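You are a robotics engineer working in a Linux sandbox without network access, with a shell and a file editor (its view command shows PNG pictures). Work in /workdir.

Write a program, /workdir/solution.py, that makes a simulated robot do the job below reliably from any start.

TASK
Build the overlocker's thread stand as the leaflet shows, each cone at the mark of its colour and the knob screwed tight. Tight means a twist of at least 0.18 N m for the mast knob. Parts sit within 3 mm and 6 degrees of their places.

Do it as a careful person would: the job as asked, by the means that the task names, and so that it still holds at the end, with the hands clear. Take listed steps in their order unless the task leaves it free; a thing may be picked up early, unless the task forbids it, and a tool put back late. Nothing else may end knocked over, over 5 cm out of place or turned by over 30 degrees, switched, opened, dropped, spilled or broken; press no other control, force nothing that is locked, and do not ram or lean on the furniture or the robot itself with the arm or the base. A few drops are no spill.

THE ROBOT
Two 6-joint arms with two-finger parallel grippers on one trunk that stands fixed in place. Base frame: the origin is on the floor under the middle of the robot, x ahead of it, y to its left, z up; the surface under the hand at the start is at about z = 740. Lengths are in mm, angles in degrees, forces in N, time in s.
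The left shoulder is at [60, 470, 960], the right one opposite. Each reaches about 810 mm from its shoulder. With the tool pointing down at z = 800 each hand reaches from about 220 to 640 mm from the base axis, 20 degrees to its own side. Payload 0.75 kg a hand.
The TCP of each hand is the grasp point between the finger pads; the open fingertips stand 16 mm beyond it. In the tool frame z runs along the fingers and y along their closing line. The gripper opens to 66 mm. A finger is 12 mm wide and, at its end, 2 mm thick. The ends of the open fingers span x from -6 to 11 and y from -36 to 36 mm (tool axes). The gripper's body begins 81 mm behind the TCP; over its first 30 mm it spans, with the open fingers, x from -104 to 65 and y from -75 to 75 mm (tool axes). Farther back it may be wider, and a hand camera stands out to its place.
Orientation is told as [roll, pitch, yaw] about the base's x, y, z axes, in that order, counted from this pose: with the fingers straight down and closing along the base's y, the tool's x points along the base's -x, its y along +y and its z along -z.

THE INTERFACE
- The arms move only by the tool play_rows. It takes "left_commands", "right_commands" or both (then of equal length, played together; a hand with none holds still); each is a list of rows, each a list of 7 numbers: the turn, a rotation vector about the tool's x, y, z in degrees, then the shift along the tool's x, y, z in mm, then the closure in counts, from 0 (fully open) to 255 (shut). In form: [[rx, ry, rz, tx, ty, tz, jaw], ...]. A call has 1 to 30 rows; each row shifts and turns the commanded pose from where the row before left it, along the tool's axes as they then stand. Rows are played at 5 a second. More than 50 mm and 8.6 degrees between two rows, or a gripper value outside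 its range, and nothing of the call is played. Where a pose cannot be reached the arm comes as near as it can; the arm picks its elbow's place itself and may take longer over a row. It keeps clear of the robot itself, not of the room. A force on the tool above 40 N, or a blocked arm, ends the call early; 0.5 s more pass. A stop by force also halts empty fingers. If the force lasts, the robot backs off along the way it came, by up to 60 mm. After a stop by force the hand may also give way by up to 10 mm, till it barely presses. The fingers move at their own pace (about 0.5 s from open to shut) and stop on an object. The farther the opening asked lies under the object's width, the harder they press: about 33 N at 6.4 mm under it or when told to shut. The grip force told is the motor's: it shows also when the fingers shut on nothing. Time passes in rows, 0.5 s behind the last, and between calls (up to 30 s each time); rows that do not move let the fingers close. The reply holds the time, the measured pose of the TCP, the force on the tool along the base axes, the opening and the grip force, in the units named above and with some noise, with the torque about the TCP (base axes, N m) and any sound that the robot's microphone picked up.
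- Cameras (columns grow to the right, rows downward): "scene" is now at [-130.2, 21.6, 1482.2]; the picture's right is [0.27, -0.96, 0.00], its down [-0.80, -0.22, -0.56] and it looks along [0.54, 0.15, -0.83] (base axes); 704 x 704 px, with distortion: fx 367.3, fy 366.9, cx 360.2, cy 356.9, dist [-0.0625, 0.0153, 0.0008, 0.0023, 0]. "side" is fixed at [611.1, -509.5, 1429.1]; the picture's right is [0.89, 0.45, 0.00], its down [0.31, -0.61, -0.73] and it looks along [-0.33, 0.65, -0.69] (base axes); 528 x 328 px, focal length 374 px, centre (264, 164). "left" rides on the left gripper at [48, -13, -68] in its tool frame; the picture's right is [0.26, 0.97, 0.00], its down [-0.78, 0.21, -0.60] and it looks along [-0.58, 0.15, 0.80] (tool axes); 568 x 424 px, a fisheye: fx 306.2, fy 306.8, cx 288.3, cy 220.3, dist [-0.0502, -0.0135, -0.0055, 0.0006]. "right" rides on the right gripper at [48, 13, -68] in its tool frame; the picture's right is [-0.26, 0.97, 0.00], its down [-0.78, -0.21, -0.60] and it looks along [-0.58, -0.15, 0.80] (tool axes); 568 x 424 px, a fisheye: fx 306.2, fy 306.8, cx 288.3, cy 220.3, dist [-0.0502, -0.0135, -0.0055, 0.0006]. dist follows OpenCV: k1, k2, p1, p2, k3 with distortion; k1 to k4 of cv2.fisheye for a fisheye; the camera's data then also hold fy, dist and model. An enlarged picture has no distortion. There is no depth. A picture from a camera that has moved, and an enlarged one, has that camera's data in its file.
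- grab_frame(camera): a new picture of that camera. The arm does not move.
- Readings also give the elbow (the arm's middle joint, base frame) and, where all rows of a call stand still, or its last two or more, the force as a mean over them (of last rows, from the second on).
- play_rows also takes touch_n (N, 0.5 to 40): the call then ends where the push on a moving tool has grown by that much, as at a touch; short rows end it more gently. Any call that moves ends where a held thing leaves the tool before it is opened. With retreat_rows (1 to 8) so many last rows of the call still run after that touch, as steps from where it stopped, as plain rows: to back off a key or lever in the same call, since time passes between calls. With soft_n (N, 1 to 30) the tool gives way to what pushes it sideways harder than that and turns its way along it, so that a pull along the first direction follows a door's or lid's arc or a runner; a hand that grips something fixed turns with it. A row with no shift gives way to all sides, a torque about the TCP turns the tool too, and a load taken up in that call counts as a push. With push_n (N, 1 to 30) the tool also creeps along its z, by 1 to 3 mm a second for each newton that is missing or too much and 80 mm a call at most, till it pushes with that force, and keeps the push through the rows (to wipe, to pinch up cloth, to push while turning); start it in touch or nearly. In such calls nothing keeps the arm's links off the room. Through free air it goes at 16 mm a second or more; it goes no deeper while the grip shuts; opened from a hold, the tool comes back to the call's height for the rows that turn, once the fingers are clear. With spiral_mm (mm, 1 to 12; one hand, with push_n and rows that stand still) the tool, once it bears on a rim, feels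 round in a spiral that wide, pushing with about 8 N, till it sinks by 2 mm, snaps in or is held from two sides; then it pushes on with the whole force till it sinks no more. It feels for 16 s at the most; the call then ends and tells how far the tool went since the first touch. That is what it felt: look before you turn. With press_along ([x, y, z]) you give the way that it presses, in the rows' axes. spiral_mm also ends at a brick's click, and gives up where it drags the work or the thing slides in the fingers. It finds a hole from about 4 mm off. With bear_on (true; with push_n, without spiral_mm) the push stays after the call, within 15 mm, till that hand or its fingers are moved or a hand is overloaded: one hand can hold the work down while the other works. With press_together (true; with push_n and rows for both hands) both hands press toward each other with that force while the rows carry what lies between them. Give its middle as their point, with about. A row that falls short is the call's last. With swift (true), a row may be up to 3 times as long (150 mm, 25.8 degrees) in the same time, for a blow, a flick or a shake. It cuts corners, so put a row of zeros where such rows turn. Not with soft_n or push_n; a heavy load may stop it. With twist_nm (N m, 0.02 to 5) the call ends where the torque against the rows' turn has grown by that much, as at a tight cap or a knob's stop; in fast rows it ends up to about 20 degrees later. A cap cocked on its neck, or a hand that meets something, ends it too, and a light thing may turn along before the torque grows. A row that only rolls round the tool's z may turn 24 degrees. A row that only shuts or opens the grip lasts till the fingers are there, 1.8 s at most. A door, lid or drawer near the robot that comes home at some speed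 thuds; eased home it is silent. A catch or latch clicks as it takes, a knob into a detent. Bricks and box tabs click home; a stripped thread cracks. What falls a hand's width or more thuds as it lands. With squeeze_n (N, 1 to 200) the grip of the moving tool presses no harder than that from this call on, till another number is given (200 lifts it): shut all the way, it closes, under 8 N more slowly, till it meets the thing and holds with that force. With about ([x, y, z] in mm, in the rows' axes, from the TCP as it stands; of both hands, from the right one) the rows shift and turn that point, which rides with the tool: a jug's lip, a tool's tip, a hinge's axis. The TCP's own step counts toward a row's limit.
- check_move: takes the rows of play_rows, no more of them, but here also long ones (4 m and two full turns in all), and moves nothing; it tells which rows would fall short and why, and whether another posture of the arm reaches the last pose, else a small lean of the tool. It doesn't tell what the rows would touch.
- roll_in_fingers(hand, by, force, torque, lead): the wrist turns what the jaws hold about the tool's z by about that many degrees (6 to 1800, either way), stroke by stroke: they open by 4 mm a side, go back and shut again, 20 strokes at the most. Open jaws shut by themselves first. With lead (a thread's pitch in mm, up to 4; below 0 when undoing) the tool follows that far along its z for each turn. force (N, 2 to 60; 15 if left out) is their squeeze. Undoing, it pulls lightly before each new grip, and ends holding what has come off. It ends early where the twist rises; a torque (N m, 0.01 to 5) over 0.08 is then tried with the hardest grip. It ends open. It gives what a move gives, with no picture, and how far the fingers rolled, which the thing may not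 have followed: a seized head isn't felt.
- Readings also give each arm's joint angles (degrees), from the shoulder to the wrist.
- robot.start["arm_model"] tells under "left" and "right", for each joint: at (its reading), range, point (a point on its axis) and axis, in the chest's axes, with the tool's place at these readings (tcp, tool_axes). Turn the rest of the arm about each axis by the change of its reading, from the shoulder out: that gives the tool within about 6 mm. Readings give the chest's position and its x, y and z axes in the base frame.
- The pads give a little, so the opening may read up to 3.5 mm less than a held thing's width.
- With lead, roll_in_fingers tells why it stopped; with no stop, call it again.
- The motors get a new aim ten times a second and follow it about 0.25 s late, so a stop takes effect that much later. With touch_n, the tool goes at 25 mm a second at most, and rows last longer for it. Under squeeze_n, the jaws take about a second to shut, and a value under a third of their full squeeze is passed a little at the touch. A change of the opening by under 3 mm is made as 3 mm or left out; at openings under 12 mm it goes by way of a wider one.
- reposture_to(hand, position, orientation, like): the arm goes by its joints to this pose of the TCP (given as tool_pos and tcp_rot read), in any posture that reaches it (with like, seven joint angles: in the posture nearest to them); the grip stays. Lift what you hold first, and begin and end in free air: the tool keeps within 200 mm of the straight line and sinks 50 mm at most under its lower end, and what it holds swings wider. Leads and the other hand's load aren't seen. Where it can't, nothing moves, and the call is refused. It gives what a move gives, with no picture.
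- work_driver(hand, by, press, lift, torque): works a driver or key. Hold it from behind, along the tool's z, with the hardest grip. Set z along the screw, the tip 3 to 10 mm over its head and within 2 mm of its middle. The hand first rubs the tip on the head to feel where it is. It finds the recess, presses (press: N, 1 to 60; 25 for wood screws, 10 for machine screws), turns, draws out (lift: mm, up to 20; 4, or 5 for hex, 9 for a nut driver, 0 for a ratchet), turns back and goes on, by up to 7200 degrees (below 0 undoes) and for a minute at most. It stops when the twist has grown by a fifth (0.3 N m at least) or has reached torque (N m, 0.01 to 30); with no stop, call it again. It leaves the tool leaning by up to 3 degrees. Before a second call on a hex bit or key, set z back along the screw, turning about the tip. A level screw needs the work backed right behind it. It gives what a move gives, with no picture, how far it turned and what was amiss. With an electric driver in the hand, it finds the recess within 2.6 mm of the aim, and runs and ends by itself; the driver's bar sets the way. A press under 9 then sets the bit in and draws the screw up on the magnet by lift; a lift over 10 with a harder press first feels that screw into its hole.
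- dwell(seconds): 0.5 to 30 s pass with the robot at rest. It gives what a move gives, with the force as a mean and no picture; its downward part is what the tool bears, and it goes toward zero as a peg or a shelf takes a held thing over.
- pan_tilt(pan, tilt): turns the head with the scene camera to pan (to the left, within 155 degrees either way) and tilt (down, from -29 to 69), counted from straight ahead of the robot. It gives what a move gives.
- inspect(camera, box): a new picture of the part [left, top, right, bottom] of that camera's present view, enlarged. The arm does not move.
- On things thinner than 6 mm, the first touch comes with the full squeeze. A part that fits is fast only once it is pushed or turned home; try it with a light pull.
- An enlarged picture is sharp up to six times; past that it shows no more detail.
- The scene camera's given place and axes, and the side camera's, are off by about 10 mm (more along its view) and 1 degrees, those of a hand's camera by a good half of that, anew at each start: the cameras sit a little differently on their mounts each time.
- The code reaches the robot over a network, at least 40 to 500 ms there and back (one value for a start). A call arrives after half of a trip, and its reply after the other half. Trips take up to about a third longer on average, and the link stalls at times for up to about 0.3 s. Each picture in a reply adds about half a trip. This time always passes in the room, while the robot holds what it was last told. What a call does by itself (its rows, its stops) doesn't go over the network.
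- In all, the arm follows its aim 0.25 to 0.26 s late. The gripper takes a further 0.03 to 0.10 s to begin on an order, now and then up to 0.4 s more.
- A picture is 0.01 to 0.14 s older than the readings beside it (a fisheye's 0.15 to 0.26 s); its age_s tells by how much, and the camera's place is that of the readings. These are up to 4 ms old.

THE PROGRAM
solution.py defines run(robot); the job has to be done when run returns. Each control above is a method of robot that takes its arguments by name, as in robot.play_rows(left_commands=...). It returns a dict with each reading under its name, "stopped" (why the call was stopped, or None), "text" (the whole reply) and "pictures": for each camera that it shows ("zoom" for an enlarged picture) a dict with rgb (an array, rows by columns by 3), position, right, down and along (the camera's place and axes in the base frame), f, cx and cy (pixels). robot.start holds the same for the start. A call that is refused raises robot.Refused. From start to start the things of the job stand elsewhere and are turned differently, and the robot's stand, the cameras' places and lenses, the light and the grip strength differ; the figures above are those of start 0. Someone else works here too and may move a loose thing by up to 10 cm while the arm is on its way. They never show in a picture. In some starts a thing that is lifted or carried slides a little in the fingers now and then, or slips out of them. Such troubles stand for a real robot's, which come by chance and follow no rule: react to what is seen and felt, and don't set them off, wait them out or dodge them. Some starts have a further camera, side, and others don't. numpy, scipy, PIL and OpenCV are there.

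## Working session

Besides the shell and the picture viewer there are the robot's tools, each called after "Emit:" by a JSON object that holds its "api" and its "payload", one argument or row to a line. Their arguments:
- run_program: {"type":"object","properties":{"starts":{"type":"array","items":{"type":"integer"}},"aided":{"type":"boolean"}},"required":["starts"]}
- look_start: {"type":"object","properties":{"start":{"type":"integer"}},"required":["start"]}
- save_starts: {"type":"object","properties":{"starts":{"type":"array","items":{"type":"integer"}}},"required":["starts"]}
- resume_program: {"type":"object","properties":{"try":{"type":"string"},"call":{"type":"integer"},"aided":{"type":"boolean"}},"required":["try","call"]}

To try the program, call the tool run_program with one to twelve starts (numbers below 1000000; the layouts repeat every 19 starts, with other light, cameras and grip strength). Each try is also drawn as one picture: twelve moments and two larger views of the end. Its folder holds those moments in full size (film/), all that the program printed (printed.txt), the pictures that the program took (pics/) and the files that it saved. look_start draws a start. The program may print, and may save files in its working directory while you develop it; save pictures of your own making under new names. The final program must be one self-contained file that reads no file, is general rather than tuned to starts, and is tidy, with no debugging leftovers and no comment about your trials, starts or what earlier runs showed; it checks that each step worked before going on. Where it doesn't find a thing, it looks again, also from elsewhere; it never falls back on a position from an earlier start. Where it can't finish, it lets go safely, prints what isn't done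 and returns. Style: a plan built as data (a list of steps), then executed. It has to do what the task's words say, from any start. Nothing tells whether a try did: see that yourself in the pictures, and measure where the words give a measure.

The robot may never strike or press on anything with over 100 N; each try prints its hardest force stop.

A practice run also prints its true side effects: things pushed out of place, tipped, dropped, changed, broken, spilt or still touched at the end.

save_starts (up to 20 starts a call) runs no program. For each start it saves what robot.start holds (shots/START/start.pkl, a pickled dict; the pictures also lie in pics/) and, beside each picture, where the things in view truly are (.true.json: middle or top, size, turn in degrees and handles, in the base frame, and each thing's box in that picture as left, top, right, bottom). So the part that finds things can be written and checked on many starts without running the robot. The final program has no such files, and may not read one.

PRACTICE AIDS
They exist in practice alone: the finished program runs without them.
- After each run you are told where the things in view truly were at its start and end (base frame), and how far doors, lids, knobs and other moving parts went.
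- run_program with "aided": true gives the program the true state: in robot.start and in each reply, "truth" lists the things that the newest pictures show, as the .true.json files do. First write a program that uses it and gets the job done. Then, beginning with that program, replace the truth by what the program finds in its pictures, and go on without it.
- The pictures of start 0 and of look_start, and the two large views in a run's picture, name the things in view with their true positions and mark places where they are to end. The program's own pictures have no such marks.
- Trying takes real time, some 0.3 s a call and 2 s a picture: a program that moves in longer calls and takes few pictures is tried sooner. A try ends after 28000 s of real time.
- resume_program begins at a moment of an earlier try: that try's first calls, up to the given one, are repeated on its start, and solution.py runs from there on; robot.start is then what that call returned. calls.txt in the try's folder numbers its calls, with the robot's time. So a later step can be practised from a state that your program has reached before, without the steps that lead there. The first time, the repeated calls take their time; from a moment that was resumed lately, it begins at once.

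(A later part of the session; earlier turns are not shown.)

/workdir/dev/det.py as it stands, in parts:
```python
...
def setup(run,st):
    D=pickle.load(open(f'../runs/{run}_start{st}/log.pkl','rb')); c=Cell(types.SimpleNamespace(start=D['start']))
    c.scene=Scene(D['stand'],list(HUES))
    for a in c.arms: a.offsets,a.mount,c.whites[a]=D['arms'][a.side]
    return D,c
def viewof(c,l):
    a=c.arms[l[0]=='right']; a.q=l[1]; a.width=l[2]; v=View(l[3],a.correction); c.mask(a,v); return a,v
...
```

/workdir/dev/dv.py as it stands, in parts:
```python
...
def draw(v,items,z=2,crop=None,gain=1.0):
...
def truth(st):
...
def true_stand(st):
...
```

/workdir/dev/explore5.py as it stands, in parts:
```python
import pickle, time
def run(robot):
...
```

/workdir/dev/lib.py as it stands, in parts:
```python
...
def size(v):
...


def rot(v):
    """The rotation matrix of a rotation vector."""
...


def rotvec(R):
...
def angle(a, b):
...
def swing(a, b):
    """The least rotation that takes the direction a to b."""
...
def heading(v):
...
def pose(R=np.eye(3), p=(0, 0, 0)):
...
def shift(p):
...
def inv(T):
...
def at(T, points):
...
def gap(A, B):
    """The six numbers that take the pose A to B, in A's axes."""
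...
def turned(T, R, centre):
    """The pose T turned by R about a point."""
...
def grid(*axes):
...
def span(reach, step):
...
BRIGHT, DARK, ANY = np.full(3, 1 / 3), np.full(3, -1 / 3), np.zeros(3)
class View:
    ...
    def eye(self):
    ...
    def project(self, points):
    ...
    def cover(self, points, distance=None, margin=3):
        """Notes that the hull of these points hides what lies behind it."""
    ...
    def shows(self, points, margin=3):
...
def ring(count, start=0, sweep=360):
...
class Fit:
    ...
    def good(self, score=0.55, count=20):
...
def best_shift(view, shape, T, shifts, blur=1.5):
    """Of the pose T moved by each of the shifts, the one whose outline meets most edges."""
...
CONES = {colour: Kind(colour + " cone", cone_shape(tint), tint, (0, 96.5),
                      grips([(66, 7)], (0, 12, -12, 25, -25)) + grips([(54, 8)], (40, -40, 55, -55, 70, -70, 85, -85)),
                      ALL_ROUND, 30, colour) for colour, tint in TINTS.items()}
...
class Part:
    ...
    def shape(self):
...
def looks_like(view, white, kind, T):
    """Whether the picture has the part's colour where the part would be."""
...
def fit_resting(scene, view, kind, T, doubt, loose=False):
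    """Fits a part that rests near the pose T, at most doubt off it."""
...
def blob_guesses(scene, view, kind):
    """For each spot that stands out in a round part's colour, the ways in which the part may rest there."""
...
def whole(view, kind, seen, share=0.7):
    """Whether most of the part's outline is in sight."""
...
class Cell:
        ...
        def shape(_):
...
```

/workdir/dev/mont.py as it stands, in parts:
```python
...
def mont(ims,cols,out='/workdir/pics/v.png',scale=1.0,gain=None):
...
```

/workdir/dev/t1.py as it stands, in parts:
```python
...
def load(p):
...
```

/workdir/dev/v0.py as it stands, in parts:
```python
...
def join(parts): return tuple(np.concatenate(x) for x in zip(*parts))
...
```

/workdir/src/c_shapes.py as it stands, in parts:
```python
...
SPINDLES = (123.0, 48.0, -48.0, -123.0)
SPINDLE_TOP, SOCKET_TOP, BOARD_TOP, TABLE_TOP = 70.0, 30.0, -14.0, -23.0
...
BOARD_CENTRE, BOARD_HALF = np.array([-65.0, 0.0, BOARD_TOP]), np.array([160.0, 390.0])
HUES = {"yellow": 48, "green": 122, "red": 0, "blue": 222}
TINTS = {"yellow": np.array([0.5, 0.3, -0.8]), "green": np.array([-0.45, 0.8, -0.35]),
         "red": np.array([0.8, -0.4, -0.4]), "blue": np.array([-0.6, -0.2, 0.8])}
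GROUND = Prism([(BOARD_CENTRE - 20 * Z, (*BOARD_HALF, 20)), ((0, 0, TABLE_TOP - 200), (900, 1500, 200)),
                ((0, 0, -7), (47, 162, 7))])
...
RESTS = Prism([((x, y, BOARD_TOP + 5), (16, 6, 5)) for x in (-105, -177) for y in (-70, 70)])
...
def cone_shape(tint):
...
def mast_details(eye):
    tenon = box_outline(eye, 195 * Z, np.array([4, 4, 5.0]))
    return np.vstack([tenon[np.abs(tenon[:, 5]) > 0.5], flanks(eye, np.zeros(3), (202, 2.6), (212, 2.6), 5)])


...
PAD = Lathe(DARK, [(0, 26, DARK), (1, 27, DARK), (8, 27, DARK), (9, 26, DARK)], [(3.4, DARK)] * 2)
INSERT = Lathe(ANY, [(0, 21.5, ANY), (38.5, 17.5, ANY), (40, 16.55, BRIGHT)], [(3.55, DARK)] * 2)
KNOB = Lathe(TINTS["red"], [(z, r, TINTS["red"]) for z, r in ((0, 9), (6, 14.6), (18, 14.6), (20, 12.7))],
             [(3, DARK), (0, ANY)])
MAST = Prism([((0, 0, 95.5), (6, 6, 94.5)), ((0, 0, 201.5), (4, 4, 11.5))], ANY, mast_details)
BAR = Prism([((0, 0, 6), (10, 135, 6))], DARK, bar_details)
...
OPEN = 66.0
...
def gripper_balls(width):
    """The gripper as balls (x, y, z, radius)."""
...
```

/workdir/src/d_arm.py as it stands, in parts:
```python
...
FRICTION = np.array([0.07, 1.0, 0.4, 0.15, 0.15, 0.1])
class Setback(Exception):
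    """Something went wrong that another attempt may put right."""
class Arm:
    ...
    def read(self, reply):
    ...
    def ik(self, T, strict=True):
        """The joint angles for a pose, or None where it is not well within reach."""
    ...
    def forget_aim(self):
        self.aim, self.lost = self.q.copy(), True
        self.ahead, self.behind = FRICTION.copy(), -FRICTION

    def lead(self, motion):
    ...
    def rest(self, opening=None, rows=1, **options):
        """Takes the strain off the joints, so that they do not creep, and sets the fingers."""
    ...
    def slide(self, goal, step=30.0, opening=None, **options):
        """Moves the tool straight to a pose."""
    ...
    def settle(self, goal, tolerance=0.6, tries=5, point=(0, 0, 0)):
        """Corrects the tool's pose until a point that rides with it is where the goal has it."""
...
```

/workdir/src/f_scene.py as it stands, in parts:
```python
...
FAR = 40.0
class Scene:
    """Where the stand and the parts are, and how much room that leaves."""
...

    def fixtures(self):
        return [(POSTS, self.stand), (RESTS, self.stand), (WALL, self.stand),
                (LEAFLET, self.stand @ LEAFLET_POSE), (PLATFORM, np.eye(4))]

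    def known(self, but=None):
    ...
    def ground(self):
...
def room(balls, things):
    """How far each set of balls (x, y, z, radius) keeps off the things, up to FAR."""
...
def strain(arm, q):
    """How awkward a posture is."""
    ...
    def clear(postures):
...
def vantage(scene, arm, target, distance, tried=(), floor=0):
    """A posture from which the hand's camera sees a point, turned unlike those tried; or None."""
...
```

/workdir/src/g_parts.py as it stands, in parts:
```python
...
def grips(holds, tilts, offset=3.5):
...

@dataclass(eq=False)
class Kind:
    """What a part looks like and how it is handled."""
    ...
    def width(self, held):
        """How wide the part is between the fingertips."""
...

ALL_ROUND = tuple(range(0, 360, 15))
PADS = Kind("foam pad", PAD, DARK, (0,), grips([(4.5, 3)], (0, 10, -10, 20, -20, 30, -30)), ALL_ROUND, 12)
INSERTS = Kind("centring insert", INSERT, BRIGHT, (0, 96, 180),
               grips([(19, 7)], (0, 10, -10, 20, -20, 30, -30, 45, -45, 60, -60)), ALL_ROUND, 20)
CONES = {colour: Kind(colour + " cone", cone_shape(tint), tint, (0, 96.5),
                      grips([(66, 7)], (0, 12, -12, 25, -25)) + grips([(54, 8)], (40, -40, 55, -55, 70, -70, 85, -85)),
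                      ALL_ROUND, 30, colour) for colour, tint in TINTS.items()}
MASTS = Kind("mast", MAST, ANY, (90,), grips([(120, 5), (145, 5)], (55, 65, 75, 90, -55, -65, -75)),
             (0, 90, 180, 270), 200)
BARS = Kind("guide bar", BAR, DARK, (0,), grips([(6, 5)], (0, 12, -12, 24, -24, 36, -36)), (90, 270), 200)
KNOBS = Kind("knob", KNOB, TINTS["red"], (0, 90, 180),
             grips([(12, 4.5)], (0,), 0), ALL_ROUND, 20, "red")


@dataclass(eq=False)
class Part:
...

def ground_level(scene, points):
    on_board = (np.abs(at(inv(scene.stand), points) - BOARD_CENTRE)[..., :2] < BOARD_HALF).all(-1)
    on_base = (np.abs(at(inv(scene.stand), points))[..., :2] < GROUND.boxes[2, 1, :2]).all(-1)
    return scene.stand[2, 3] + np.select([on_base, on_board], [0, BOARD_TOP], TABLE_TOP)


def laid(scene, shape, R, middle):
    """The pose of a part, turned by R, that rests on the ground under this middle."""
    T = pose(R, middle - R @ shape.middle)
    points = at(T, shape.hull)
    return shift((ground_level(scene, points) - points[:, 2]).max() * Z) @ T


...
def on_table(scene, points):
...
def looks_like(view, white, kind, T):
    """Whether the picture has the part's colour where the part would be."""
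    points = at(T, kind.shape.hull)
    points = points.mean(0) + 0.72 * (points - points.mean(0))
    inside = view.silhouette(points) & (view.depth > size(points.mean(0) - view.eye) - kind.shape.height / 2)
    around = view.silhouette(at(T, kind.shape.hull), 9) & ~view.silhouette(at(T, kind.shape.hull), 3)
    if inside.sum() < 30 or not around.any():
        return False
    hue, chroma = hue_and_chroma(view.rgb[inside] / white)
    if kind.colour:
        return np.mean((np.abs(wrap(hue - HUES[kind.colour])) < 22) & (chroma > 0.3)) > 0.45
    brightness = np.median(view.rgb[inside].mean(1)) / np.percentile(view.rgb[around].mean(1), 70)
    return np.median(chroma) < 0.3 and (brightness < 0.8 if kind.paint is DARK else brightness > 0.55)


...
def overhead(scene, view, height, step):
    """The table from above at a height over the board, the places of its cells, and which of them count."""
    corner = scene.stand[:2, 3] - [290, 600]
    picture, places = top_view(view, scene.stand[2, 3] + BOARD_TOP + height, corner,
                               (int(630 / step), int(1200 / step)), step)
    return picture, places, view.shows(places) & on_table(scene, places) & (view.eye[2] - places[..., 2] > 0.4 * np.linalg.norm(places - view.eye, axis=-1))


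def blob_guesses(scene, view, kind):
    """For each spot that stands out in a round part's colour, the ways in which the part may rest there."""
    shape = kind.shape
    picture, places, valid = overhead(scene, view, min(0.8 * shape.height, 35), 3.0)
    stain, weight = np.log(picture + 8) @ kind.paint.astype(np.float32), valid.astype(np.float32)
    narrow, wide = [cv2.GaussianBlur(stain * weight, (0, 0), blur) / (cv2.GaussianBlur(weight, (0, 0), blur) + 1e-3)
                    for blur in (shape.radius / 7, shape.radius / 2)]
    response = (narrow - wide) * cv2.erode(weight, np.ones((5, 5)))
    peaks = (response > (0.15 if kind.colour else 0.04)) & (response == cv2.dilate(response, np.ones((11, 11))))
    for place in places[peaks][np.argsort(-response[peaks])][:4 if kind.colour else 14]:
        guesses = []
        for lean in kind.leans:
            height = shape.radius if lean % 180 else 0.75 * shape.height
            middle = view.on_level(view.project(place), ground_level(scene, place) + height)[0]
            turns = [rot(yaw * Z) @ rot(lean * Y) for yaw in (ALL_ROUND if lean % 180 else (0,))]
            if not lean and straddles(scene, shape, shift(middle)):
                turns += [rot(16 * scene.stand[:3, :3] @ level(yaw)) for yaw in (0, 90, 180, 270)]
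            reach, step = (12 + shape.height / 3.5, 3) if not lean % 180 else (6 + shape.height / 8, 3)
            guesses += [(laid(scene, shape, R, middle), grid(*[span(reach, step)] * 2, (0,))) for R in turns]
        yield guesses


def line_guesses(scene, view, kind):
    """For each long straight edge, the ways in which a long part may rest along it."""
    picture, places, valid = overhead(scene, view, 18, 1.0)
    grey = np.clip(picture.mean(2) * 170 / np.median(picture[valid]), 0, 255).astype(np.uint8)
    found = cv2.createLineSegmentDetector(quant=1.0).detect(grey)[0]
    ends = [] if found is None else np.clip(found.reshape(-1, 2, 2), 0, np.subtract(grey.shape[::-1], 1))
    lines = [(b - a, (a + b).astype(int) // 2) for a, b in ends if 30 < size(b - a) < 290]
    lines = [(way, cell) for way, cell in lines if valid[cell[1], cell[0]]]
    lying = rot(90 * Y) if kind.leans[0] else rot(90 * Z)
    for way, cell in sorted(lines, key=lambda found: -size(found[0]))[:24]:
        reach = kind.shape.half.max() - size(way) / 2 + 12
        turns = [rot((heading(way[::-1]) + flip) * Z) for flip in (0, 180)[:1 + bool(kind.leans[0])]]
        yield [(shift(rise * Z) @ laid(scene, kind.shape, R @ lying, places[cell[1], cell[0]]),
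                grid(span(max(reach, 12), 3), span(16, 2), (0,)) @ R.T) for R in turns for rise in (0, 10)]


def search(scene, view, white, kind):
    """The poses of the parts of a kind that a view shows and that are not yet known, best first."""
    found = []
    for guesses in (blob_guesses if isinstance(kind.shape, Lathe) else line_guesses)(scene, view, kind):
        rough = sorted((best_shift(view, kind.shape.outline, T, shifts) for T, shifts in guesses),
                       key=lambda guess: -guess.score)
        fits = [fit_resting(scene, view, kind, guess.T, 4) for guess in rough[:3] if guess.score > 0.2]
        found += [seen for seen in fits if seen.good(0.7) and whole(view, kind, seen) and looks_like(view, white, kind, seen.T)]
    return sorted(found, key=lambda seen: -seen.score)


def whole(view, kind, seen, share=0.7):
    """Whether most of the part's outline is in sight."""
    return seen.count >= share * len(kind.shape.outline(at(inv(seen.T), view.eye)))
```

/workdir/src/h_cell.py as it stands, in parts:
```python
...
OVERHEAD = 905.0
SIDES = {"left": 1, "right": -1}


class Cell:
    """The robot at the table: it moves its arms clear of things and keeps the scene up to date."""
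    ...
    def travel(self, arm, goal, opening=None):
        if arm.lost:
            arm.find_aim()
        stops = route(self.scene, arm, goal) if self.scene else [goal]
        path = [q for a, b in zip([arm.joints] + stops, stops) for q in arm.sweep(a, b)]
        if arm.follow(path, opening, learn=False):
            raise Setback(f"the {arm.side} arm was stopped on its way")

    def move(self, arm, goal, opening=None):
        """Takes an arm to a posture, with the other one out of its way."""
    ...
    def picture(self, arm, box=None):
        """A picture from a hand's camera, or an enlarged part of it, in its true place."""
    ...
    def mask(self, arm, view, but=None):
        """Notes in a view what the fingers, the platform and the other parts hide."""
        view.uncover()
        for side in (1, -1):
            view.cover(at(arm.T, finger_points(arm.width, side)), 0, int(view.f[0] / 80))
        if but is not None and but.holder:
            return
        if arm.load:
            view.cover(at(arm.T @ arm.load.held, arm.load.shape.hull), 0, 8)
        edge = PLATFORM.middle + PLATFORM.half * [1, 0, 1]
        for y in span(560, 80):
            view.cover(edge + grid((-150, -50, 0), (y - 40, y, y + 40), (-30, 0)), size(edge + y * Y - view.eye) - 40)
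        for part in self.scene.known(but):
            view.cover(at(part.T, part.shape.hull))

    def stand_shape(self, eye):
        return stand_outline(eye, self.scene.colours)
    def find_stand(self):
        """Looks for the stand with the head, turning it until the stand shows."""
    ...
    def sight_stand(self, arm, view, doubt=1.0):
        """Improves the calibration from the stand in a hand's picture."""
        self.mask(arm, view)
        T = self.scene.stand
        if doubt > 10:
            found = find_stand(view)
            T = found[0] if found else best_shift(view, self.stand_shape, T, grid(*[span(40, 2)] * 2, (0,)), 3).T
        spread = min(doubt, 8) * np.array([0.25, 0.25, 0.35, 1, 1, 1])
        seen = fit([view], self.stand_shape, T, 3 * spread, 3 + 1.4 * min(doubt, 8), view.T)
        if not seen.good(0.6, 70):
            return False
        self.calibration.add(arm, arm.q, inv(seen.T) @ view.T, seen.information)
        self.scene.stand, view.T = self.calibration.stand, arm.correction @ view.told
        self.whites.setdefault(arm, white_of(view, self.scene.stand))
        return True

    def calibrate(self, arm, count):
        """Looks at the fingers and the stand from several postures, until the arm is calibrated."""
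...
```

```bash
cd /workdir/dev; cat > t9.py <<'E'
from det import *
import lib
ims=[]
for st,col in ((1,'green'),(3,'green'),(10,'green'),(12,'yellow')):
    D,c=setup('006',st); kind=CONES[col]
    t=[t for t in truth(st) if col in t['name']][0]; T=c.scene.stand@shift(np.array([*t['centre'][:2],749])-true_stand(st)-[0,0,2])
    for k in (9,10,11):
        a,v=viewof(c,D['log'][k]); f=fit_resting(c.scene,v,kind,T,5)
        if f.count>60:
            print(st,k,round(f.score,2),f.count,whole(v,kind,f),looks_like(v,c.whites[a],kind,f.T),len(list(blob_guesses(c.scene,v,kind))),[round(max(best_shift(v,kind.shape.outline,T_,s).score for T_,s in g),2) for g in blob_guesses(c.scene,v,kind)])
            ims.append(draw(v,[(kind.shape.outline,f.T)],z=3,crop=20))
mont(ims,4)
E
python3 t9.py
```

```text
1 9 0.74 173 True False 1 [0.4]
1 11 0.9 202 True False 2 [0.34, 0.46]
3 9 0.83 156 True False 1 [0.44]
3 10 0.94 151 True False 0 []
3 11 0.88 139 False False 1 [0.33]
10 9 0.83 190 True False 1 [0.48]
10 10 0.93 164 True False 0 []
10 11 0.86 134 False False 1 [0.36]
12 9 0.94 108 False True 3 [0.5, 0.56, 0.47]
```

View /workdir/pics/v.png

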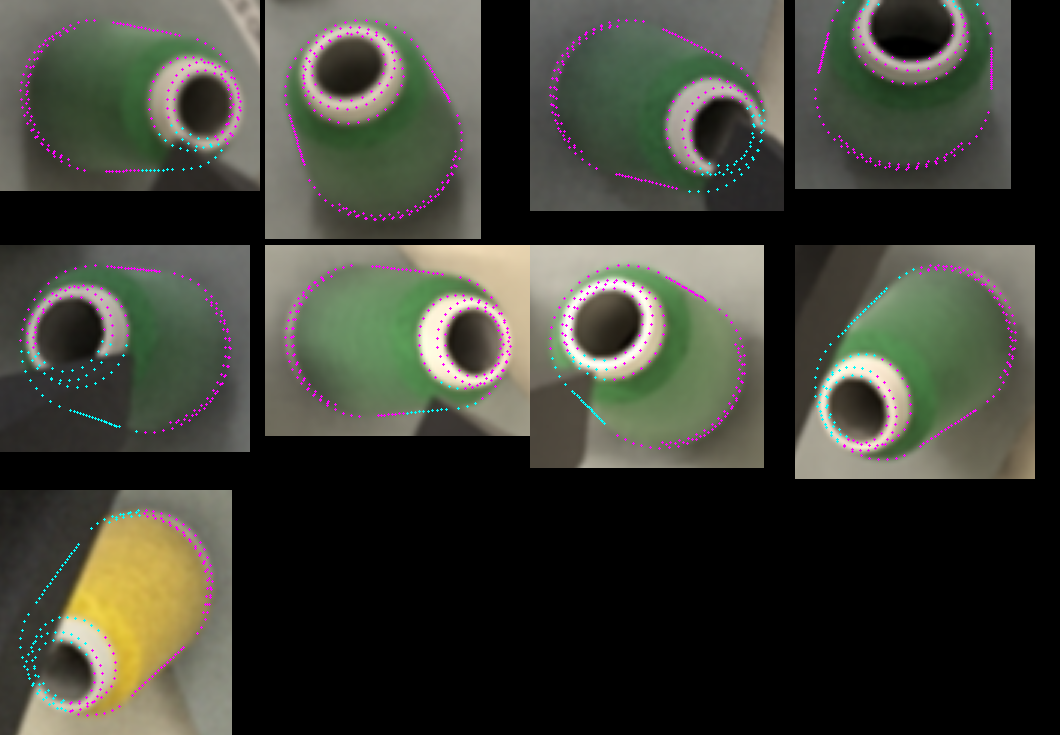

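```bash
cd /workdir; python3 - <<'E'
p='src/g_parts.py'; s=open(p).read()
s=s.replace('''    if kind.colour:
        return np.mean((np.abs(wrap(hue - HUES[kind.colour])) < 22) & (chroma > 0.3)) > 0.45
''','''    if kind.colour:
        return np.mean((np.abs(wrap(hue - HUES[kind.colour])) < 24) & (chroma > 0.15)) > 0.4
''')
s=s.replace("(0.15 if kind.colour else 0.04)","(0.07 if kind.colour else 0.04)")
old=s[s.index("ALL_ROUND ="):s.index("@dataclass(eq=False)\nclass Part")]
new='''ALL_ROUND = tuple(range(0, 360, 15))
PADS = Kind("foam pad", PAD, DARK, (0,),
            [grip(1.6 + 0.09 * abs(tilt), 0, tilt) for tilt in (0, 10, -10, 20, -20, 30, -30)], ALL_ROUND, 12)
INSERTS = Kind("centring insert", INSERT, BRIGHT, (0, 96, 180),
               grips([(19, 7)], (0, 10, -10, 20, -20, 30, -30, 45, -45, 60, -60)), ALL_ROUND, 20)
CONES = {colour: Kind(colour + " cone", cone_shape(tint), tint, (0, 96.5),
                      grips([(66, 7)], (0, 12, -12, 25, -25)) + grips([(54, 8)], (40, -40, 55, -55, 70, -70, 85, -85)),
                      ALL_ROUND, 30, colour) for colour, tint in TINTS.items()}
MASTS = Kind("mast", MAST, ANY, (90,), grips([(125, 4), (145, 4)], (-70, -60, -80, -50, -90)), (0, 90, 180, 270), 200)
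BARS = Kind("guide bar", BAR, DARK, (0,), grips([(6, 4)], (0, 12, -12, 24, -24, 36, -36)), (90, 270), 200)
KNOBS = Kind("knob", KNOB, TINTS["red"], (0, 90, 180), grips([(12, 4.5)], (0,), 0), ALL_ROUND, 20, "red")


'''
s=s.replace(old,new)
old=s[s.index("def ground_level"):s.index("def laid(")]
new='''def ground_level(scene, points, supports=GROUND):
    """The height of the table, the board, the base or a rest under each point."""
    local = at(inv(scene.stand), points)[..., None, :2]
    centres, halves = supports.boxes[:, 0], supports.boxes[:, 1]
    over = (np.abs(local - centres[:, :2]) < halves[:, :2]).all(-1)
    return scene.stand[2, 3] + np.where(over, (centres + halves)[:, 2], TABLE_TOP).max(-1)


'''
s=s.replace(old,new)
old=s[s.index("def search("):s.index("def whole(")]
new='''def supported(scene, shape, T):
    """Whether a part in this pose touches the ground or the rests, without sinking into them."""
    points = at(T, shape.hull)
    under = np.maximum(ground_level(scene, points), ground_level(scene, points, RESTS))
    return abs((points[:, 2] - under).min()) < 5


def search(scene, view, white, kind):
    """The poses of the parts of a kind that a view shows and that are not yet known, best first."""
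    def merit(seen):
        return seen.score + 0.06 * seen.T[2, 2]

    found = []
    for guesses in (blob_guesses if isinstance(kind.shape, Lathe) else line_guesses)(scene, view, kind):
        rough = sorted((best_shift(view, kind.shape.outline, T, shifts) for T, shifts in guesses), key=merit)
        rough = [guess for guess in rough if guess.score > 0.2 and supported(scene, kind.shape, guess.T)]
        found += [fit_resting(scene, view, kind, guess.T, 4) for guess in rough[-3:]]
    return sorted((seen for seen in found if merit(seen) > 0.8 and whole(view, kind, seen)
                   and looks_like(view, white, kind, seen.T)), key=merit, reverse=True)


'''
s=s.replace(old,new)
s=s.replace('''    return picture, places, view.shows(places) & on_table(scene, places) & (view.eye[2] - places[..., 2] > 0.4 * np.linalg.norm(places - view.eye, axis=-1))
''','''    near = np.linalg.norm(places - view.eye, axis=-1) < SIGHT
    return picture, places, view.shows(places) & on_table(scene, places) & near
''')
s=s.replace("ALL_ROUND = ","SIGHT = 450.0\nALL_ROUND = ")
s=s.replace('''    grey = np.clip(picture.mean(2) * 170 / np.median(picture[valid]), 0, 255).astype(np.uint8)
''','''    grey = np.clip(picture.mean(2) * 150 / np.median(view.rgb), 0, 255).astype(np.uint8)
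''')
open(p,'w').write(s)
p='src/c_shapes.py'; s=open(p).read()
s=s.replace("(212, 2.6), 5)])","(212, 2.6), 8)])").replace("return np.vstack([tenon[np.abs(tenon[:, 5]) > 0.5],","return np.vstack([*[tenon[np.abs(tenon[:, 5]) > 0.5]] * 2,")
s=s.replace("(0, 0, 95.5), (6, 6, 94.5)","(0, 0, 96), (6, 6, 94)")
open(p,'w').write(s)
p='src/f_scene.py'; s=open(p).read()
s=s.replace('''    def fixtures(self):''','''    def move_to(self, stand):
        """Takes a better estimate of the stand's pose; the parts go along."""
        for part in self.known():
            part.T = stand @ inv(self.stand) @ part.T
        self.stand = stand

    def fixtures(self):''')
open(p,'w').write(s)
p='src/d_arm.py'; s=open(p).read()
s=s.replace('''        self.aim, self.lost = self.q.copy(), True
        self.ahead, self.behind = FRICTION.copy(), -FRICTION
''','''        self.aim, self.lost = self.q.copy(), True
''')
open(p,'w').write(s)

p='src/h_cell.py'; s=open(p).read()
s=s.replace('''        for part in self.scene.known(but):
            view.cover(at(part.T, part.shape.hull))
''','''        for part in self.scene.known(but):
            if part.sure:
                view.cover(at(part.T, part.shape.hull))
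''')
s=s.replace('''        self.scene.stand, view.T = self.calibration.stand, arm.correction @ view.told
''','''        self.scene.move_to(self.calibration.stand)
        view.T = arm.correction @ view.told
''')
s=s.rstrip()+'''

    def observe(self, arm, target=None):
        """Takes a picture and brings the places of the loose parts up to date with it."""
        scene, view = self.scene, self.picture(arm)
        self.sight_stand(arm, view)
        for part in scene.known():
            if not part.placed and size(part.middle - view.eye) < SIGHT:
                self.follow_part(arm, view, part, 0.4 if part is target else 0.8)
        for kind in dict.fromkeys(part.kind for part in scene.parts):
            missing = [part for part in scene.parts if part.kind is kind and not part.sure]
            if missing:
                self.mask(arm, view)
            for seen in search(scene, view, self.whites[arm], kind) if missing else []:
                middle = at(seen.T, kind.shape.middle)
                if missing and all(size(middle - part.middle) > 28 for part in scene.known() if part.sure):
                    part = min(missing, key=lambda part: 1e4 if part.T is None else size(middle - part.middle))
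                    missing.remove(part)
                    part.T, part.sure = seen.T, True
        return view

    def follow_part(self, arm, view, part, share):
        """Fits a known part anew if that share of it is in sight, and notes if it has gone."""
        self.mask(arm, view, part)
        for loose in (False, True):
            seen = fit_resting(self.scene, view, part.kind, part.T, 5 + 3 * loose, loose)
            if not whole(view, part.kind, seen, share):
                return
            part.sure = seen.good(0.62) and looks_like(view, self.whites[arm], part.kind, seen.T)
            if part.sure:
                part.T = seen.T
                return

    def look_at(self, target, distance, tried, floor=OVERHEAD):
        """Brings a hand's camera over a point, turned unlike the postures tried; None if none can."""
        for arm in sorted(self.arms, key=lambda arm: size(target - arm.shoulder) - 60 * SIDES[arm.side]):
            goal = vantage(self.scene, arm, target, distance, tried, floor)
            if goal is not None:
                tried.append(goal)
                self.move(arm, goal, OPEN)
                arm.rest()
                return arm
        return None

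    def survey(self):
        """Looks where lost parts last were, and then all over the table, until every part is found."""
        tried = {}
        for visit in range(3):
            last = [tuple(part.middle.round()) for part in self.scene.known() if not part.sure]
            for spot in last + [tuple(at(self.scene.stand, (*spot, BOARD_TOP)).round(-1)) for spot in SURVEY]:
                if all(part.sure for part in self.scene.parts):
                    return
                arm = self.look_at(np.array(spot), 310 - 40 * visit, tried.setdefault(spot, []))
                if arm:
                    self.observe(arm)
        missing = [part.kind.name for part in self.scene.parts if not part.sure]
        if missing:
            raise Setback("not found: " + ", ".join(missing))


'''
s=s.replace('''SIDES = {"left": 1, "right": -1}
''','''SIDES = {"left": 1, "right": -1}
SURVEY = ((-110, -290), (30, -330), (-140, 0), (-90, 260), (30, 300), (-70, 460), (150, 430),
          (-170, -180), (-60, -470), (40, 0), (150, -400), (-190, 380))
''')
open(p,'w').write(s)
E
cat > src/i_handling.py <<'E'
# ---------------------------------------------------------------- handling the parts

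BACK = 70.0


@dataclass
class Hold:
    """A way for a hand to be on a part: the tool's pose in the part's frame."""

    cost: float
    grip: np.ndarray = None


def opening_for(kind, grip, spare):
    return min(OPEN, kind.width(inv(grip)) + spare)


def best_hold(scene, arm, part, T, grip, rise, spare):
    """The best turn of a grip about the axis of a part at T, from where it is to go up by rise."""
    gripper, things = gripper_balls(opening_for(part.kind, grip, spare)), scene.things(part)
    steps = [np.eye(4)] + [shift(-back * Z) for back in (12, 25, 45, BACK)]
    options = []
    for turn in part.kind.turns if len(part.kind.turns) > 2 else (0, 180):
        turned_grip = pose(rot(turn * Z)) @ grip
        tool = T @ turned_grip
        if tool[2, 2] < 0.05 and abs(tool[2, 1]) < 0.45:
            poses = [tool @ step for step in steps] + [shift(share * rise * Z) @ tool for share in (0.2, 0.5, 1)]
            qs = [arm.ik(poses[k]) for k in (0, len(steps) - 1, -1)]
            if all(q is not None for q in qs) and np.ptp(qs, axis=0).max() < 60:
                options.append((max(strain(arm, q) for q in qs) + 3 * abs(tool[2, 1]), turned_grip, poses))
    best = Hold(np.inf)
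    for cost, turned_grip, poses in sorted(options, key=lambda option: option[0]):
        if cost + 14 / FAR >= best.cost:
            break
        balls = np.array([np.c_[at(each, gripper[:, :3]), gripper[:, 3]] for each in poses])
        free = room(balls, things).min()
        if free > 2 and cost + 14 / free < best.cost and room(balls[0], scene.ground()) > 0.2:
            best = Hold(cost + 14 / free, turned_grip)
    return best


def carry_plan(scene, arms, part, T, goal, rise):
    """The cost, the arm and the grip by which a part at T best gets to the goal in one go; or None."""
    plans = []
    for arm, (rank, grip) in product(arms, enumerate(part.kind.grips)):
        cost = 0.15 * rank
        if not plans or cost < min(plans, key=lambda plan: plan[0])[0]:
            take = best_hold(scene, arm, part, T, grip, 35, TAKE_SPARE)
            if take.grip is not None:
                cost += take.cost + best_hold(scene, arm, part, goal, grip, rise, LEAVE_SPARE).cost
                plans += [(cost, arm, take.grip)] * (cost < np.inf)
    return min(plans, key=lambda plan: plan[0], default=None)


TAKE_SPARE, LEAVE_SPARE = 18.0, 10.0


def free_spots(scene, part, near):
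    """Places on the bare board or table with room for a part, the handiest first."""
    radius = size(part.shape.half[:2])
    spots = at(scene.stand, grid(np.arange(-195, 150, 15), span(520, 15), (0,)))
    spots[:, 2] = ground_level(scene, spots)
    rims = spots[:, None] + (radius + 2) * ring(12)
    spots = spots[(np.ptp(ground_level(scene, rims), axis=1) == 0) & on_table(scene, spots)
                  & (spots[:, 2] < scene.stand[2, 3] - 5)]
    column = np.c_[np.outer((5, 25, 60, 90), Z), np.zeros(4)]
    free = room(np.c_[spots, np.zeros(len(spots))][:, None] + column, scene.things(part)) - 0.7 * radius
    return spots[free > 12][np.argsort(near(spots[free > 12]) + 300 / free[free > 12])]


class Handler:
    """Takes parts up, carries them, and puts them down or into their places."""

    def __init__(self, cell):
        self.cell, self.scene, self.arms = cell, cell.scene, cell.arms

    def plan(self, part, goal, rise):
        """The arm and the grip for the next leg, and the pose where it ends if that is not the goal."""
        scene = self.scene
        direct = carry_plan(scene, self.arms, part, part.T, goal, rise)
        best = (direct[0], *direct[1:], None) if direct else (np.inf,)
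        if best[0] > 9:
            for via in self.stopovers(part, goal):
                second = carry_plan(scene, self.arms, part, via, goal, rise)
                first = second and carry_plan(scene, self.arms, part, part.T, via, 35)
                if first and max(first[0], second[0]) + 3 < best[0]:
                    best = (max(first[0], second[0]) + 3, *first[1:], via)
                    if best[0] < 11:
                        break
        if best[0] == np.inf:
            raise Setback(f"no way to carry the {part.kind.name}")
        return best[1:]

    def stopovers(self, part, goal):
        """Poses in which a part may be put down on its way, to be taken anew."""
        giver, taker = [min(self.arms, key=lambda arm: size(point - arm.shoulder)) for point in (part.middle, goal[:3, 3])]

        def near(spots):
            reaches = [np.linalg.norm((spots - arm.shoulder)[:, :2], axis=1) for arm in (giver, taker)]
            return np.maximum(np.max(reaches, axis=0), 420) + 0.1 * np.linalg.norm(spots - part.middle, axis=1)

        chosen = []
        for spot in free_spots(self.scene, part, near):
            if all(size(spot - other) > 35 for other in chosen) and len(chosen) < 8:
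                chosen.append(spot)
                yield laid(self.scene, part.shape, np.eye(3), spot)
                if angle(part.T[:3, 2], Z) > 45:
                    inward = rot(heading(taker.shoulder - spot) * Z)
                    yield laid(self.scene, part.shape, inward @ rot(part.kind.leans[1] * Y), spot)

    def pick(self, arm, part, grip):
        """Takes a part up; False if it turns out to lie otherwise than planned."""
        cell, kind = self.cell, part.kind
        planned, opening = part.T @ grip, opening_for(kind, grip, TAKE_SPARE)
        cell.move(arm, arm.ik(planned @ shift(-BACK * Z), strict=False), OPEN)
        arm.rest()
        cell.observe(arm, part)
        tool = part.T @ grip
        change = gap(planned, tool)
        if not all(each.sure for each in self.scene.parts) or size(change[:3]) > 7 or size(change[3:]) > 6:
            return False
        arm.slide(tool @ shift(-16 * Z), 20, opening)
        arm.settle(tool @ shift(-12 * Z), 1.2, 2)
        arm.slide(tool, 7)
        if arm.settle(tool, 1.0, 2) > 4:
            raise Setback(f"the fingers did not get round the {kind.name}")
        arm.rest(0, 3, squeeze_n=kind.squeeze)
        held = inv(arm.T) @ part.T
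        if not -7 < arm.width - kind.width(held) < 4:
            part.sure = False
            raise Setback(f"the fingers missed the {kind.name}")
        part.holder, part.held, arm.load = arm, shift(-at(held, grip[2, 3] * Z)[1] * Y) @ held, part
        self.carry(arm, shift(35 * Z) @ arm.T, 12)
        return True

    def carry(self, arm, tool, step):
        if arm.slide(tool, step):
            self.check_load(arm)
            raise Setback(f"the {arm.side} arm was stopped")

    def check_load(self, arm):
        part = arm.load
        if arm.width < 0.6 * part.kind.width(part.held):
            self.let_go(arm)
            part.sure = False
            raise Setback(f"the {part.kind.name} slipped out of the fingers")

    def let_go(self, arm):
        part = arm.load
        part.T, part.holder, arm.load = arm.T @ part.held, None, None

    def measure(self, arm):
        """Measures how the part sits in the hand, and improves the calibration on the stand."""
        cell, part = self.cell, arm.load
        self.check_load(arm)
        view = cell.picture(arm)
        cell.mask(arm, view, part)
        tool = arm.T
        pivot = tool @ shift((3.5, 0, 12))
        seen = Fit(tool @ part.held)
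        for turn, slid in [(0, 0)] + [(turn, 9) for turn in (0, 10, -10, 20, -20, 32, -32)]:
            guess = turned(tool @ part.held, rot(turn * tool[:3, 1]), pivot[:3, 3])
            shifts = grid(span(slid + 2, 1), (0,), span(slid + 2, 1)) @ tool[:3, :3].T
            guess = best_shift(view, part.shape.outline, guess, shifts, 2.5).T
            other = fit([view], part.shape.outline, guess, (2, 6, 2, 3, 1, 3), 12, pivot, 0.7)
            seen = max(seen, other, key=lambda each: each.score * (each.count > 15))
            if seen.good(0.7, 15):
                break
        if not seen.good(0.45, 15):
            raise Setback(f"the {part.kind.name} does not show in the hand")
        part.held = inv(tool) @ seen.T
        cell.sight_stand(arm, view)

    def lined_up(self, arm, goal):
        """The tool's pose that has the part at the goal, with the least turn."""
        part = arm.load
        now = arm.T @ part.held
        R = swing(now[:3, 2], goal[:3, 2]) @ now[:3, :3]
        if isinstance(part.shape, Prism):
            period = 360 / len(part.kind.turns)
            R = rot(-wrap(heading(goal[:3, :3].T @ R[:, 0]), period) * goal[:3, 2]) @ R
        return pose(R, goal[:3, 3]) @ inv(part.held)

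    def hover(self, arm, place, rise):
        """Carries the part to rise over its place, and measures it there."""
        part = arm.load
        for _ in range(3):
            held = part.held
            hold = best_hold(self.scene, arm, part, place(), inv(held), rise, LEAVE_SPARE)
            if hold.grip is None:
                raise Setback(f"the {part.kind.name} sits badly in the hand")
            try:
                self.cell.move(arm, arm.ik(shift(rise * Z) @ place() @ hold.grip))
            finally:
                self.check_load(arm)
            arm.rest()
            self.measure(arm)
            change = gap(held, part.held)
            if size(change[:3]) < 6:
                return

    def set_down(self, arm, T):
        """Puts the part down on the table in this pose."""
        local = inv(self.scene.stand) @ T
        self.hover(arm, lambda: self.scene.stand @ local, 35)
        tool = self.lined_up(arm, self.scene.stand @ local)
        self.carry(arm, shift(8 * Z) @ tool, 15)
        self.carry(arm, shift(-0.7 * Z) @ tool, 4)
        arm.settle(shift(-0.7 * Z) @ tool, 1.5, 2)
        self.release(arm)

    def release(self, arm):
        part = arm.load
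        arm.rest(min(OPEN, part.kind.width(part.held) + LEAVE_SPARE), 2)
        self.let_go(arm)
        self.withdraw(arm)

    def withdraw(self, arm):
        tool = arm.T
        arm.slide(tool @ shift(-20 * Z), 8, learn=False)
        arm.slide(tool @ shift(-BACK * Z), 25, learn=False)

    def mate(self, arm, place, depth, test):
        """Lowers the part by depth into its place; it has to go in freely for the first test mm."""
        part = arm.load
        self.hover(arm, place, depth + 14)
        for attempt, offset in enumerate([np.zeros(3)] * 2 + list(1.3 * ring(6)[[0, 3, 1, 4, 2, 5]]) + list(2.4 * ring(6))):
            if attempt:
                self.measure(arm)
            tool, foot = shift(offset) @ self.lined_up(arm, place()), part.held[:3, 3]
            self.carry(arm, shift((depth + 5) * Z) @ tool, 6)
            arm.settle(shift((depth + 3) * Z) @ tool, 0.5, 5, foot)
            self.carry(arm, shift((depth - test) * Z) @ tool, 3)
            sunk = depth - (at(arm.T, foot) - place()[:3, 3])[2]
            if sunk > test - 2.8:
                return tool
            self.carry(arm, shift((depth + 8) * Z) @ tool, 8)
        raise Setback(f"the {part.kind.name} does not go in")


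E
cat > dev/explore6.py <<'E'
import pickle, time
def run(robot):
    import devlog; c=Cell(robot); D=devlog.attach(c,globals())
    try:
        c.find_stand(); L,R=c.arms; c.calibrate(L,6); c.calibrate(R,3)
        sc=c.scene
        sc.parts=[Part(k) for k in [*CONES.values(),KNOBS,*[PADS]*4,BARS,*[INSERTS]*4,MASTS]]
        c.survey(); h=Handler(c)
        for kind,y,z,depth in ((PADS,123,0,70),(PADS,-123,0,70),(INSERTS,123,9,61),(INSERTS,-123,9,61),(CONES['yellow'],123,9,61)):
            place=lambda: sc.stand@shift((0,y,z))
            part=min((p for p in sc.parts if p.kind is kind and not p.placed),key=lambda p:size(p.middle-L.shoulder)*(1 if y>0 else -1))
            for leg in range(5):
                c.survey()
                arm,grip,via=h.plan(part,place(),depth+14); D.note('plan',kind.name,arm.side,rotvec(grip[:3,:3]),None if via is None else via[:3,3])
                if not h.pick(arm,part,grip): D.note('replan'); continue
                if via is not None: h.set_down(arm,via); continue
                tool=h.mate(arm,place,depth,8)
                h.carry(arm,shift(8*Z)@tool,10); h.carry(arm,tool,4); D.note('seat',(arm.T@part.held)[:3,3]-place()[:3,3])
                h.release(arm); part.placed=True; arm.rest(); c.picture(arm); break
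    except Setback as e: D.note('SETBACK',e); print(e)
    finally: D.close()
E
cat > dev/devlog.py <<'E'
"""Development logging: wraps the program's functions and writes notes and overlays."""
import numpy as np, pickle, time, cv2, os, functools
np.set_printoptions(linewidth=200,suppress=True,precision=1)
class Log:
    def __init__(s,c,G): s.c,s.G=c,G; s.f=open('notes.txt','w'); s.n=0; s.pics=[]; s.t=0; s.calls=0; os.makedirs('ov',exist_ok=True)
    def note(s,*a):
        s.t=max(a_.reply['time'] for a_ in s.c.arms)
        s.f.write(f'{s.t:.0f} '+' '.join(f'{x:.2f}' if isinstance(x,(float,np.floating)) else str(x) for x in a)+'\n'); s.f.flush()
    def close(s):
        s.note('cpu',time.process_time()); s.f.close()
def attach(c,G):
    D=Log(c,G); at,inv,gap=G['at'],G['inv'],G['gap']
    def overlay(view,shape,T,name):
        im=np.clip(view.rgb*min(2,150/np.median(view.rgb)),0,255).astype(np.uint8).copy()
        P=at(T,shape(at(inv(T),view.eye))[:,:3])
        for u,o in zip(view.project(P),view.shows(P)):
            if np.abs(u).max()<3000: cv2.circle(im,tuple(map(int,u.round())),1,(255,0,255) if o else (0,255,255),-1)
        cv2.imwrite(f'ov/{D.n:03d}_{name}.jpg',im[:,:,::-1])
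    D.overlay=overlay
    def wrap(cls,name,after=None,before=None):
        if not hasattr(cls,name): return
        f=getattr(cls,name)
        @functools.wraps(f)
        def g(*a,**k):
            b=before(*a,**k) if before else None
            try: r=f(*a,**k)
            except G['Setback'] as e:
                if not getattr(e,'told',0): D.note('!!',name,e); e.told=1
                raise
            if after: after(r,b,*a,**k)
            return r
        setattr(cls,name,g)
    D.wrap=wrap
    Cell,Arm,Handler=G['Cell'],G['Arm'],G['Handler']
    def pic(r,b,c,arm,*a,**k):
        D.n+=1; D.view=r
    wrap(Cell,'picture',pic)
    # keep the raw pictures and the state that goes with them
    V=G['View']; vi=V.__init__
    def vinit(s,picture,*a,**k): vi(s,picture,*a,**k); s.raw=picture
    V.__init__=vinit
    def keep(tag,arm):
        sc=c.scene
        pickle.dump(dict(tag=tag,raw=D.view.raw,side=arm.side,q=arm.q,width=arm.width,offsets=arm.offsets,mount=arm.mount,white=c.whites.get(arm),stand=sc.stand,
          parts=[(p.kind.name,p.T,p.sure,p.placed,p.holder is not None,p.held) for p in sc.parts]),open(f'ov/{D.n:03d}.pkl','wb'))
    pickle.dump({k:v for k,v in c.robot.start.items() if k!='truth'},open('ov/start.pkl','wb'))
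    of=G['fit']
    def fit(views,shape,T,*a,**k):
        r=of(views,shape,T,*a,**k); D.fits.append((r,shape,T)); del D.fits[:-30]; return r
    D.fits=[]; G['fit']=fit
    def obs(r,b,c,arm,target=None):
        keep('observe',arm)
        ch=[f"{p.kind.name}:{'found' if p.sure else 'LOST'}{at(inv(c.scene.stand),p.middle).round()}/{G['angle'](p.T[:3,2],G['Z']):.0f}" for p,(s,T) in zip(c.scene.parts,b) if p.sure!=s or (T is not None and np.abs(T-p.T)[:3,3].max()>6)]
        D.note('observe',D.n,arm.side,*ch,*(['target',gap(b[c.scene.parts.index(target)][1],target.T)] if target else []))
        if target: c.mask(arm,r,target); overlay(r,target.shape.outline,target.T,'target')
    wrap(Cell,'observe',obs,lambda c,*a,**k:[(p.sure,p.T) for p in c.scene.parts])
    def meas(r,b,h,arm,*a,**k):
        p=arm.load; keep('measure',arm); fs=[f for f in D.fits if getattr(f[1],'__self__',None) is p.shape]; st=D.fits[-1]
        D.note('measure',D.n,p.kind.name,'w',arm.width,'moved',np.r_[G['rotvec'](p.held[:3,:3]@b[:3,:3].T),p.held[:3,3]-b[:3,3]],'scores',[f'{f[0].score:.2f}/{f[0].count}' for f in fs],'stand',f'{st[0].score:.2f}/{st[0].count}',gap(st[2],st[0].T)[3:])
        c.mask(arm,D.view,p); overlay(D.view,p.shape.outline,arm.T@p.held,'held')
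    def bmeas(h,arm,*a,**k): D.fits.clear(); return arm.load.held
    wrap(Handler,'measure',meas,bmeas)
    wrap(Arm,'settle',lambda r,b,arm,goal,*a,**k:D.note('  settle',r,'s',arm.reply['time']-b),lambda arm,*a,**k:arm.reply['time'])
    def carry(r,b,h,arm,tool,step,*a,**k):
        if step<=4: D.note('  carry',arm.T[:3,3]-tool[:3,3],'F',arm.force)
    wrap(Handler,'carry',carry)
    wrap(Handler,'pick',lambda r,b,h,arm,part,*a:D.note('picked',r,part.kind.name,'w',arm.width,'grip',arm.grip))
    def play(r,b,arm,*a,**k):
        if r: D.note('STOP',arm.side,r)
        if 'short' in arm.reply['text'] or 'sound' in arm.reply['text'].lower() or 'heard' in arm.reply['text']: D.note('TEXT',[l for l in arm.reply['text'].split('\n') if 'short' in l or 'sound' in l.lower() or 'heard' in l])
    wrap(Arm,'play',play)
    for n in ('plan','hover','mate','set_down','check_load'): wrap(Handler,n)
    return D
E
cd dev; sed -i 's/^import pickle, time$/import sys; sys.path.insert(0,"\/workdir\/dev")/' explore6.py; python3 build.py explore6.py
cat > fake.py <<'E'
from dv import *
import time
KEY={'foam pad':'pad','centring insert':'insert','knob':'knob','mast':'square mast','guide bar':'bar'}
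def world(st):
    s=pickle.load(open(f'../shots/{st}/start.pkl','rb')); c=Cell(types.SimpleNamespace(start=s))
    sc=c.scene=Scene(shift(true_stand(st)+[0,0,2]),list(HUES))
    for kind in [*CONES.values(),KNOBS,PADS,BARS,INSERTS,MASTS]:
        key=KEY.get(kind.name,kind.name)
        for t in truth(st):
            if (key in t['name']) or (kind.name.endswith('cone') and kind.colour in t['name'] and 'cone' in t['name']):
                m=np.array(t['centre'])
                if kind is MASTS: T=pose(rot(-93*Z)@rot(90*Y)); T=shift(m-at(T,kind.shape.middle))@T
                elif t['tilt']>60: T=laid(sc,kind.shape,rot(80*Z)@rot(96.5*Y),m)
                elif t['tilt']:
                    d=at(inv(sc.stand),m)-BOARD_CENTRE; out=X if abs(d[0])-160>abs(d[1])-390 else -Y
                    T=laid(sc,kind.shape,rot(t['tilt']*np.cross(Z,out)),m)
                else: T=shift(m-kind.shape.middle); T[2,3]=759 if kind is BARS else 749
                sc.parts.append(Part(kind,T,True))
    return c
if __name__=='__main__':
  import sys
  for st in map(int,sys.argv[1:]):
    c=world(st); sc=c.scene; h=Handler(c); out=[]; t0=time.time()
    steps=[(PADS,y,0,70) for y in SPINDLES]+[(INSERTS,y,9,61) for y in SPINDLES]+[(CONES[k],y,9,61) for k,y in zip(HUES,SPINDLES)]+[(MASTS,0,0,30),(BARS,0,190,23),(KNOBS,0,202,11)]
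    for kind,y,z,depth in steps:
        goal=sc.stand@shift((0,y,z)); s=kind.name[0].upper()+':'
        part=min((p for p in sc.parts if p.kind is kind and not p.placed),key=lambda p:size(p.middle-c.arms[0].shoulder))
        try:
            for leg in range(3):
                arm,grip,via=h.plan(part,goal,depth+14)
                cost=carry_plan(sc,[arm],part,part.T,goal if via is None else via,depth+14 if via is None else 35)[0]
                s+=f"{arm.side[0]}{angle(grip[:3,2],-Z):.0f}({cost:.0f})"
                part.T=goal if via is None else via
                if via is None: break
        except Setback as e: s+='FAIL'; part.T=goal
        part.placed=True; out.append(s)
    print(st,' '.join(out),round(time.time()-t0))
E
sed -i 's/, ALL_ROUND, 12)/, ALL_ROUND, 12)/; s/grips(\[(6, 4)\], (0, 12, -12, 24, -24, 36, -36)), (90, 270), 200)/[pose(rot(90 * Z)) @ each for each in grips([(6, 4)], (0, 12, -12, 24, -24, 36, -36))],\n            (0, 180), 200)/' ../src/g_parts.py; sed -i 's/for turn in part.kind.turns if len(part.kind.turns) > 2 else (0, 180):/for turn in part.kind.turns:/' ../src/i_handling.py; python3 build.py explore6.py
(python3 fake.py 0 1 2 3 4 5 6 7 8 9 > /tmp/a.txt &  python3 fake.py 10 11 12 13 14 15 16 17 18 > /tmp/b.txt; wait); cat /tmp/a.txt /tmp/b.txt
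```

```text
Traceback (most recent call last):
  File "/workdir/dev/fake.py", line 30, in <module>
    arm,grip,via=h.plan(part,goal,depth+14)
                 ~~~~~~^^^^^^^^^^^^^^^^^^^^
  File "/workdir/dev/lib.py", line 1369, in plan
    direct = carry_plan(scene, self.arms, part, part.T, goal, rise)
  File "/workdir/dev/lib.py", line 1340, in carry_plan
    plans += [(cost, arm, take.grip)] * (cost < np.inf)
             ~~~~~~~~~~~~~~~~~~~~~~~~~^~~~~~~~~~~~~~~~~
TypeError: can't multiply sequence by non-int of type 'numpy.bool'
Traceback (most recent call last):
  File "/workdir/dev/fake.py", line 30, in <module>
    arm,grip,via=h.plan(part,goal,depth+14)
                 ~~~~~~^^^^^^^^^^^^^^^^^^^^
  File "/workdir/dev/lib.py", line 1369, in plan
    direct = carry_plan(scene, self.arms, part, part.T, goal, rise)
  File "/workdir/dev/lib.py", line 1340, in carry_plan
    plans += [(cost, arm, take.grip)] * (cost < np.inf)
             ~~~~~~~~~~~~~~~~~~~~~~~~~^~~~~~~~~~~~~~~~~
TypeError: can't multiply sequence by non-int of type 'numpy.bool'
```

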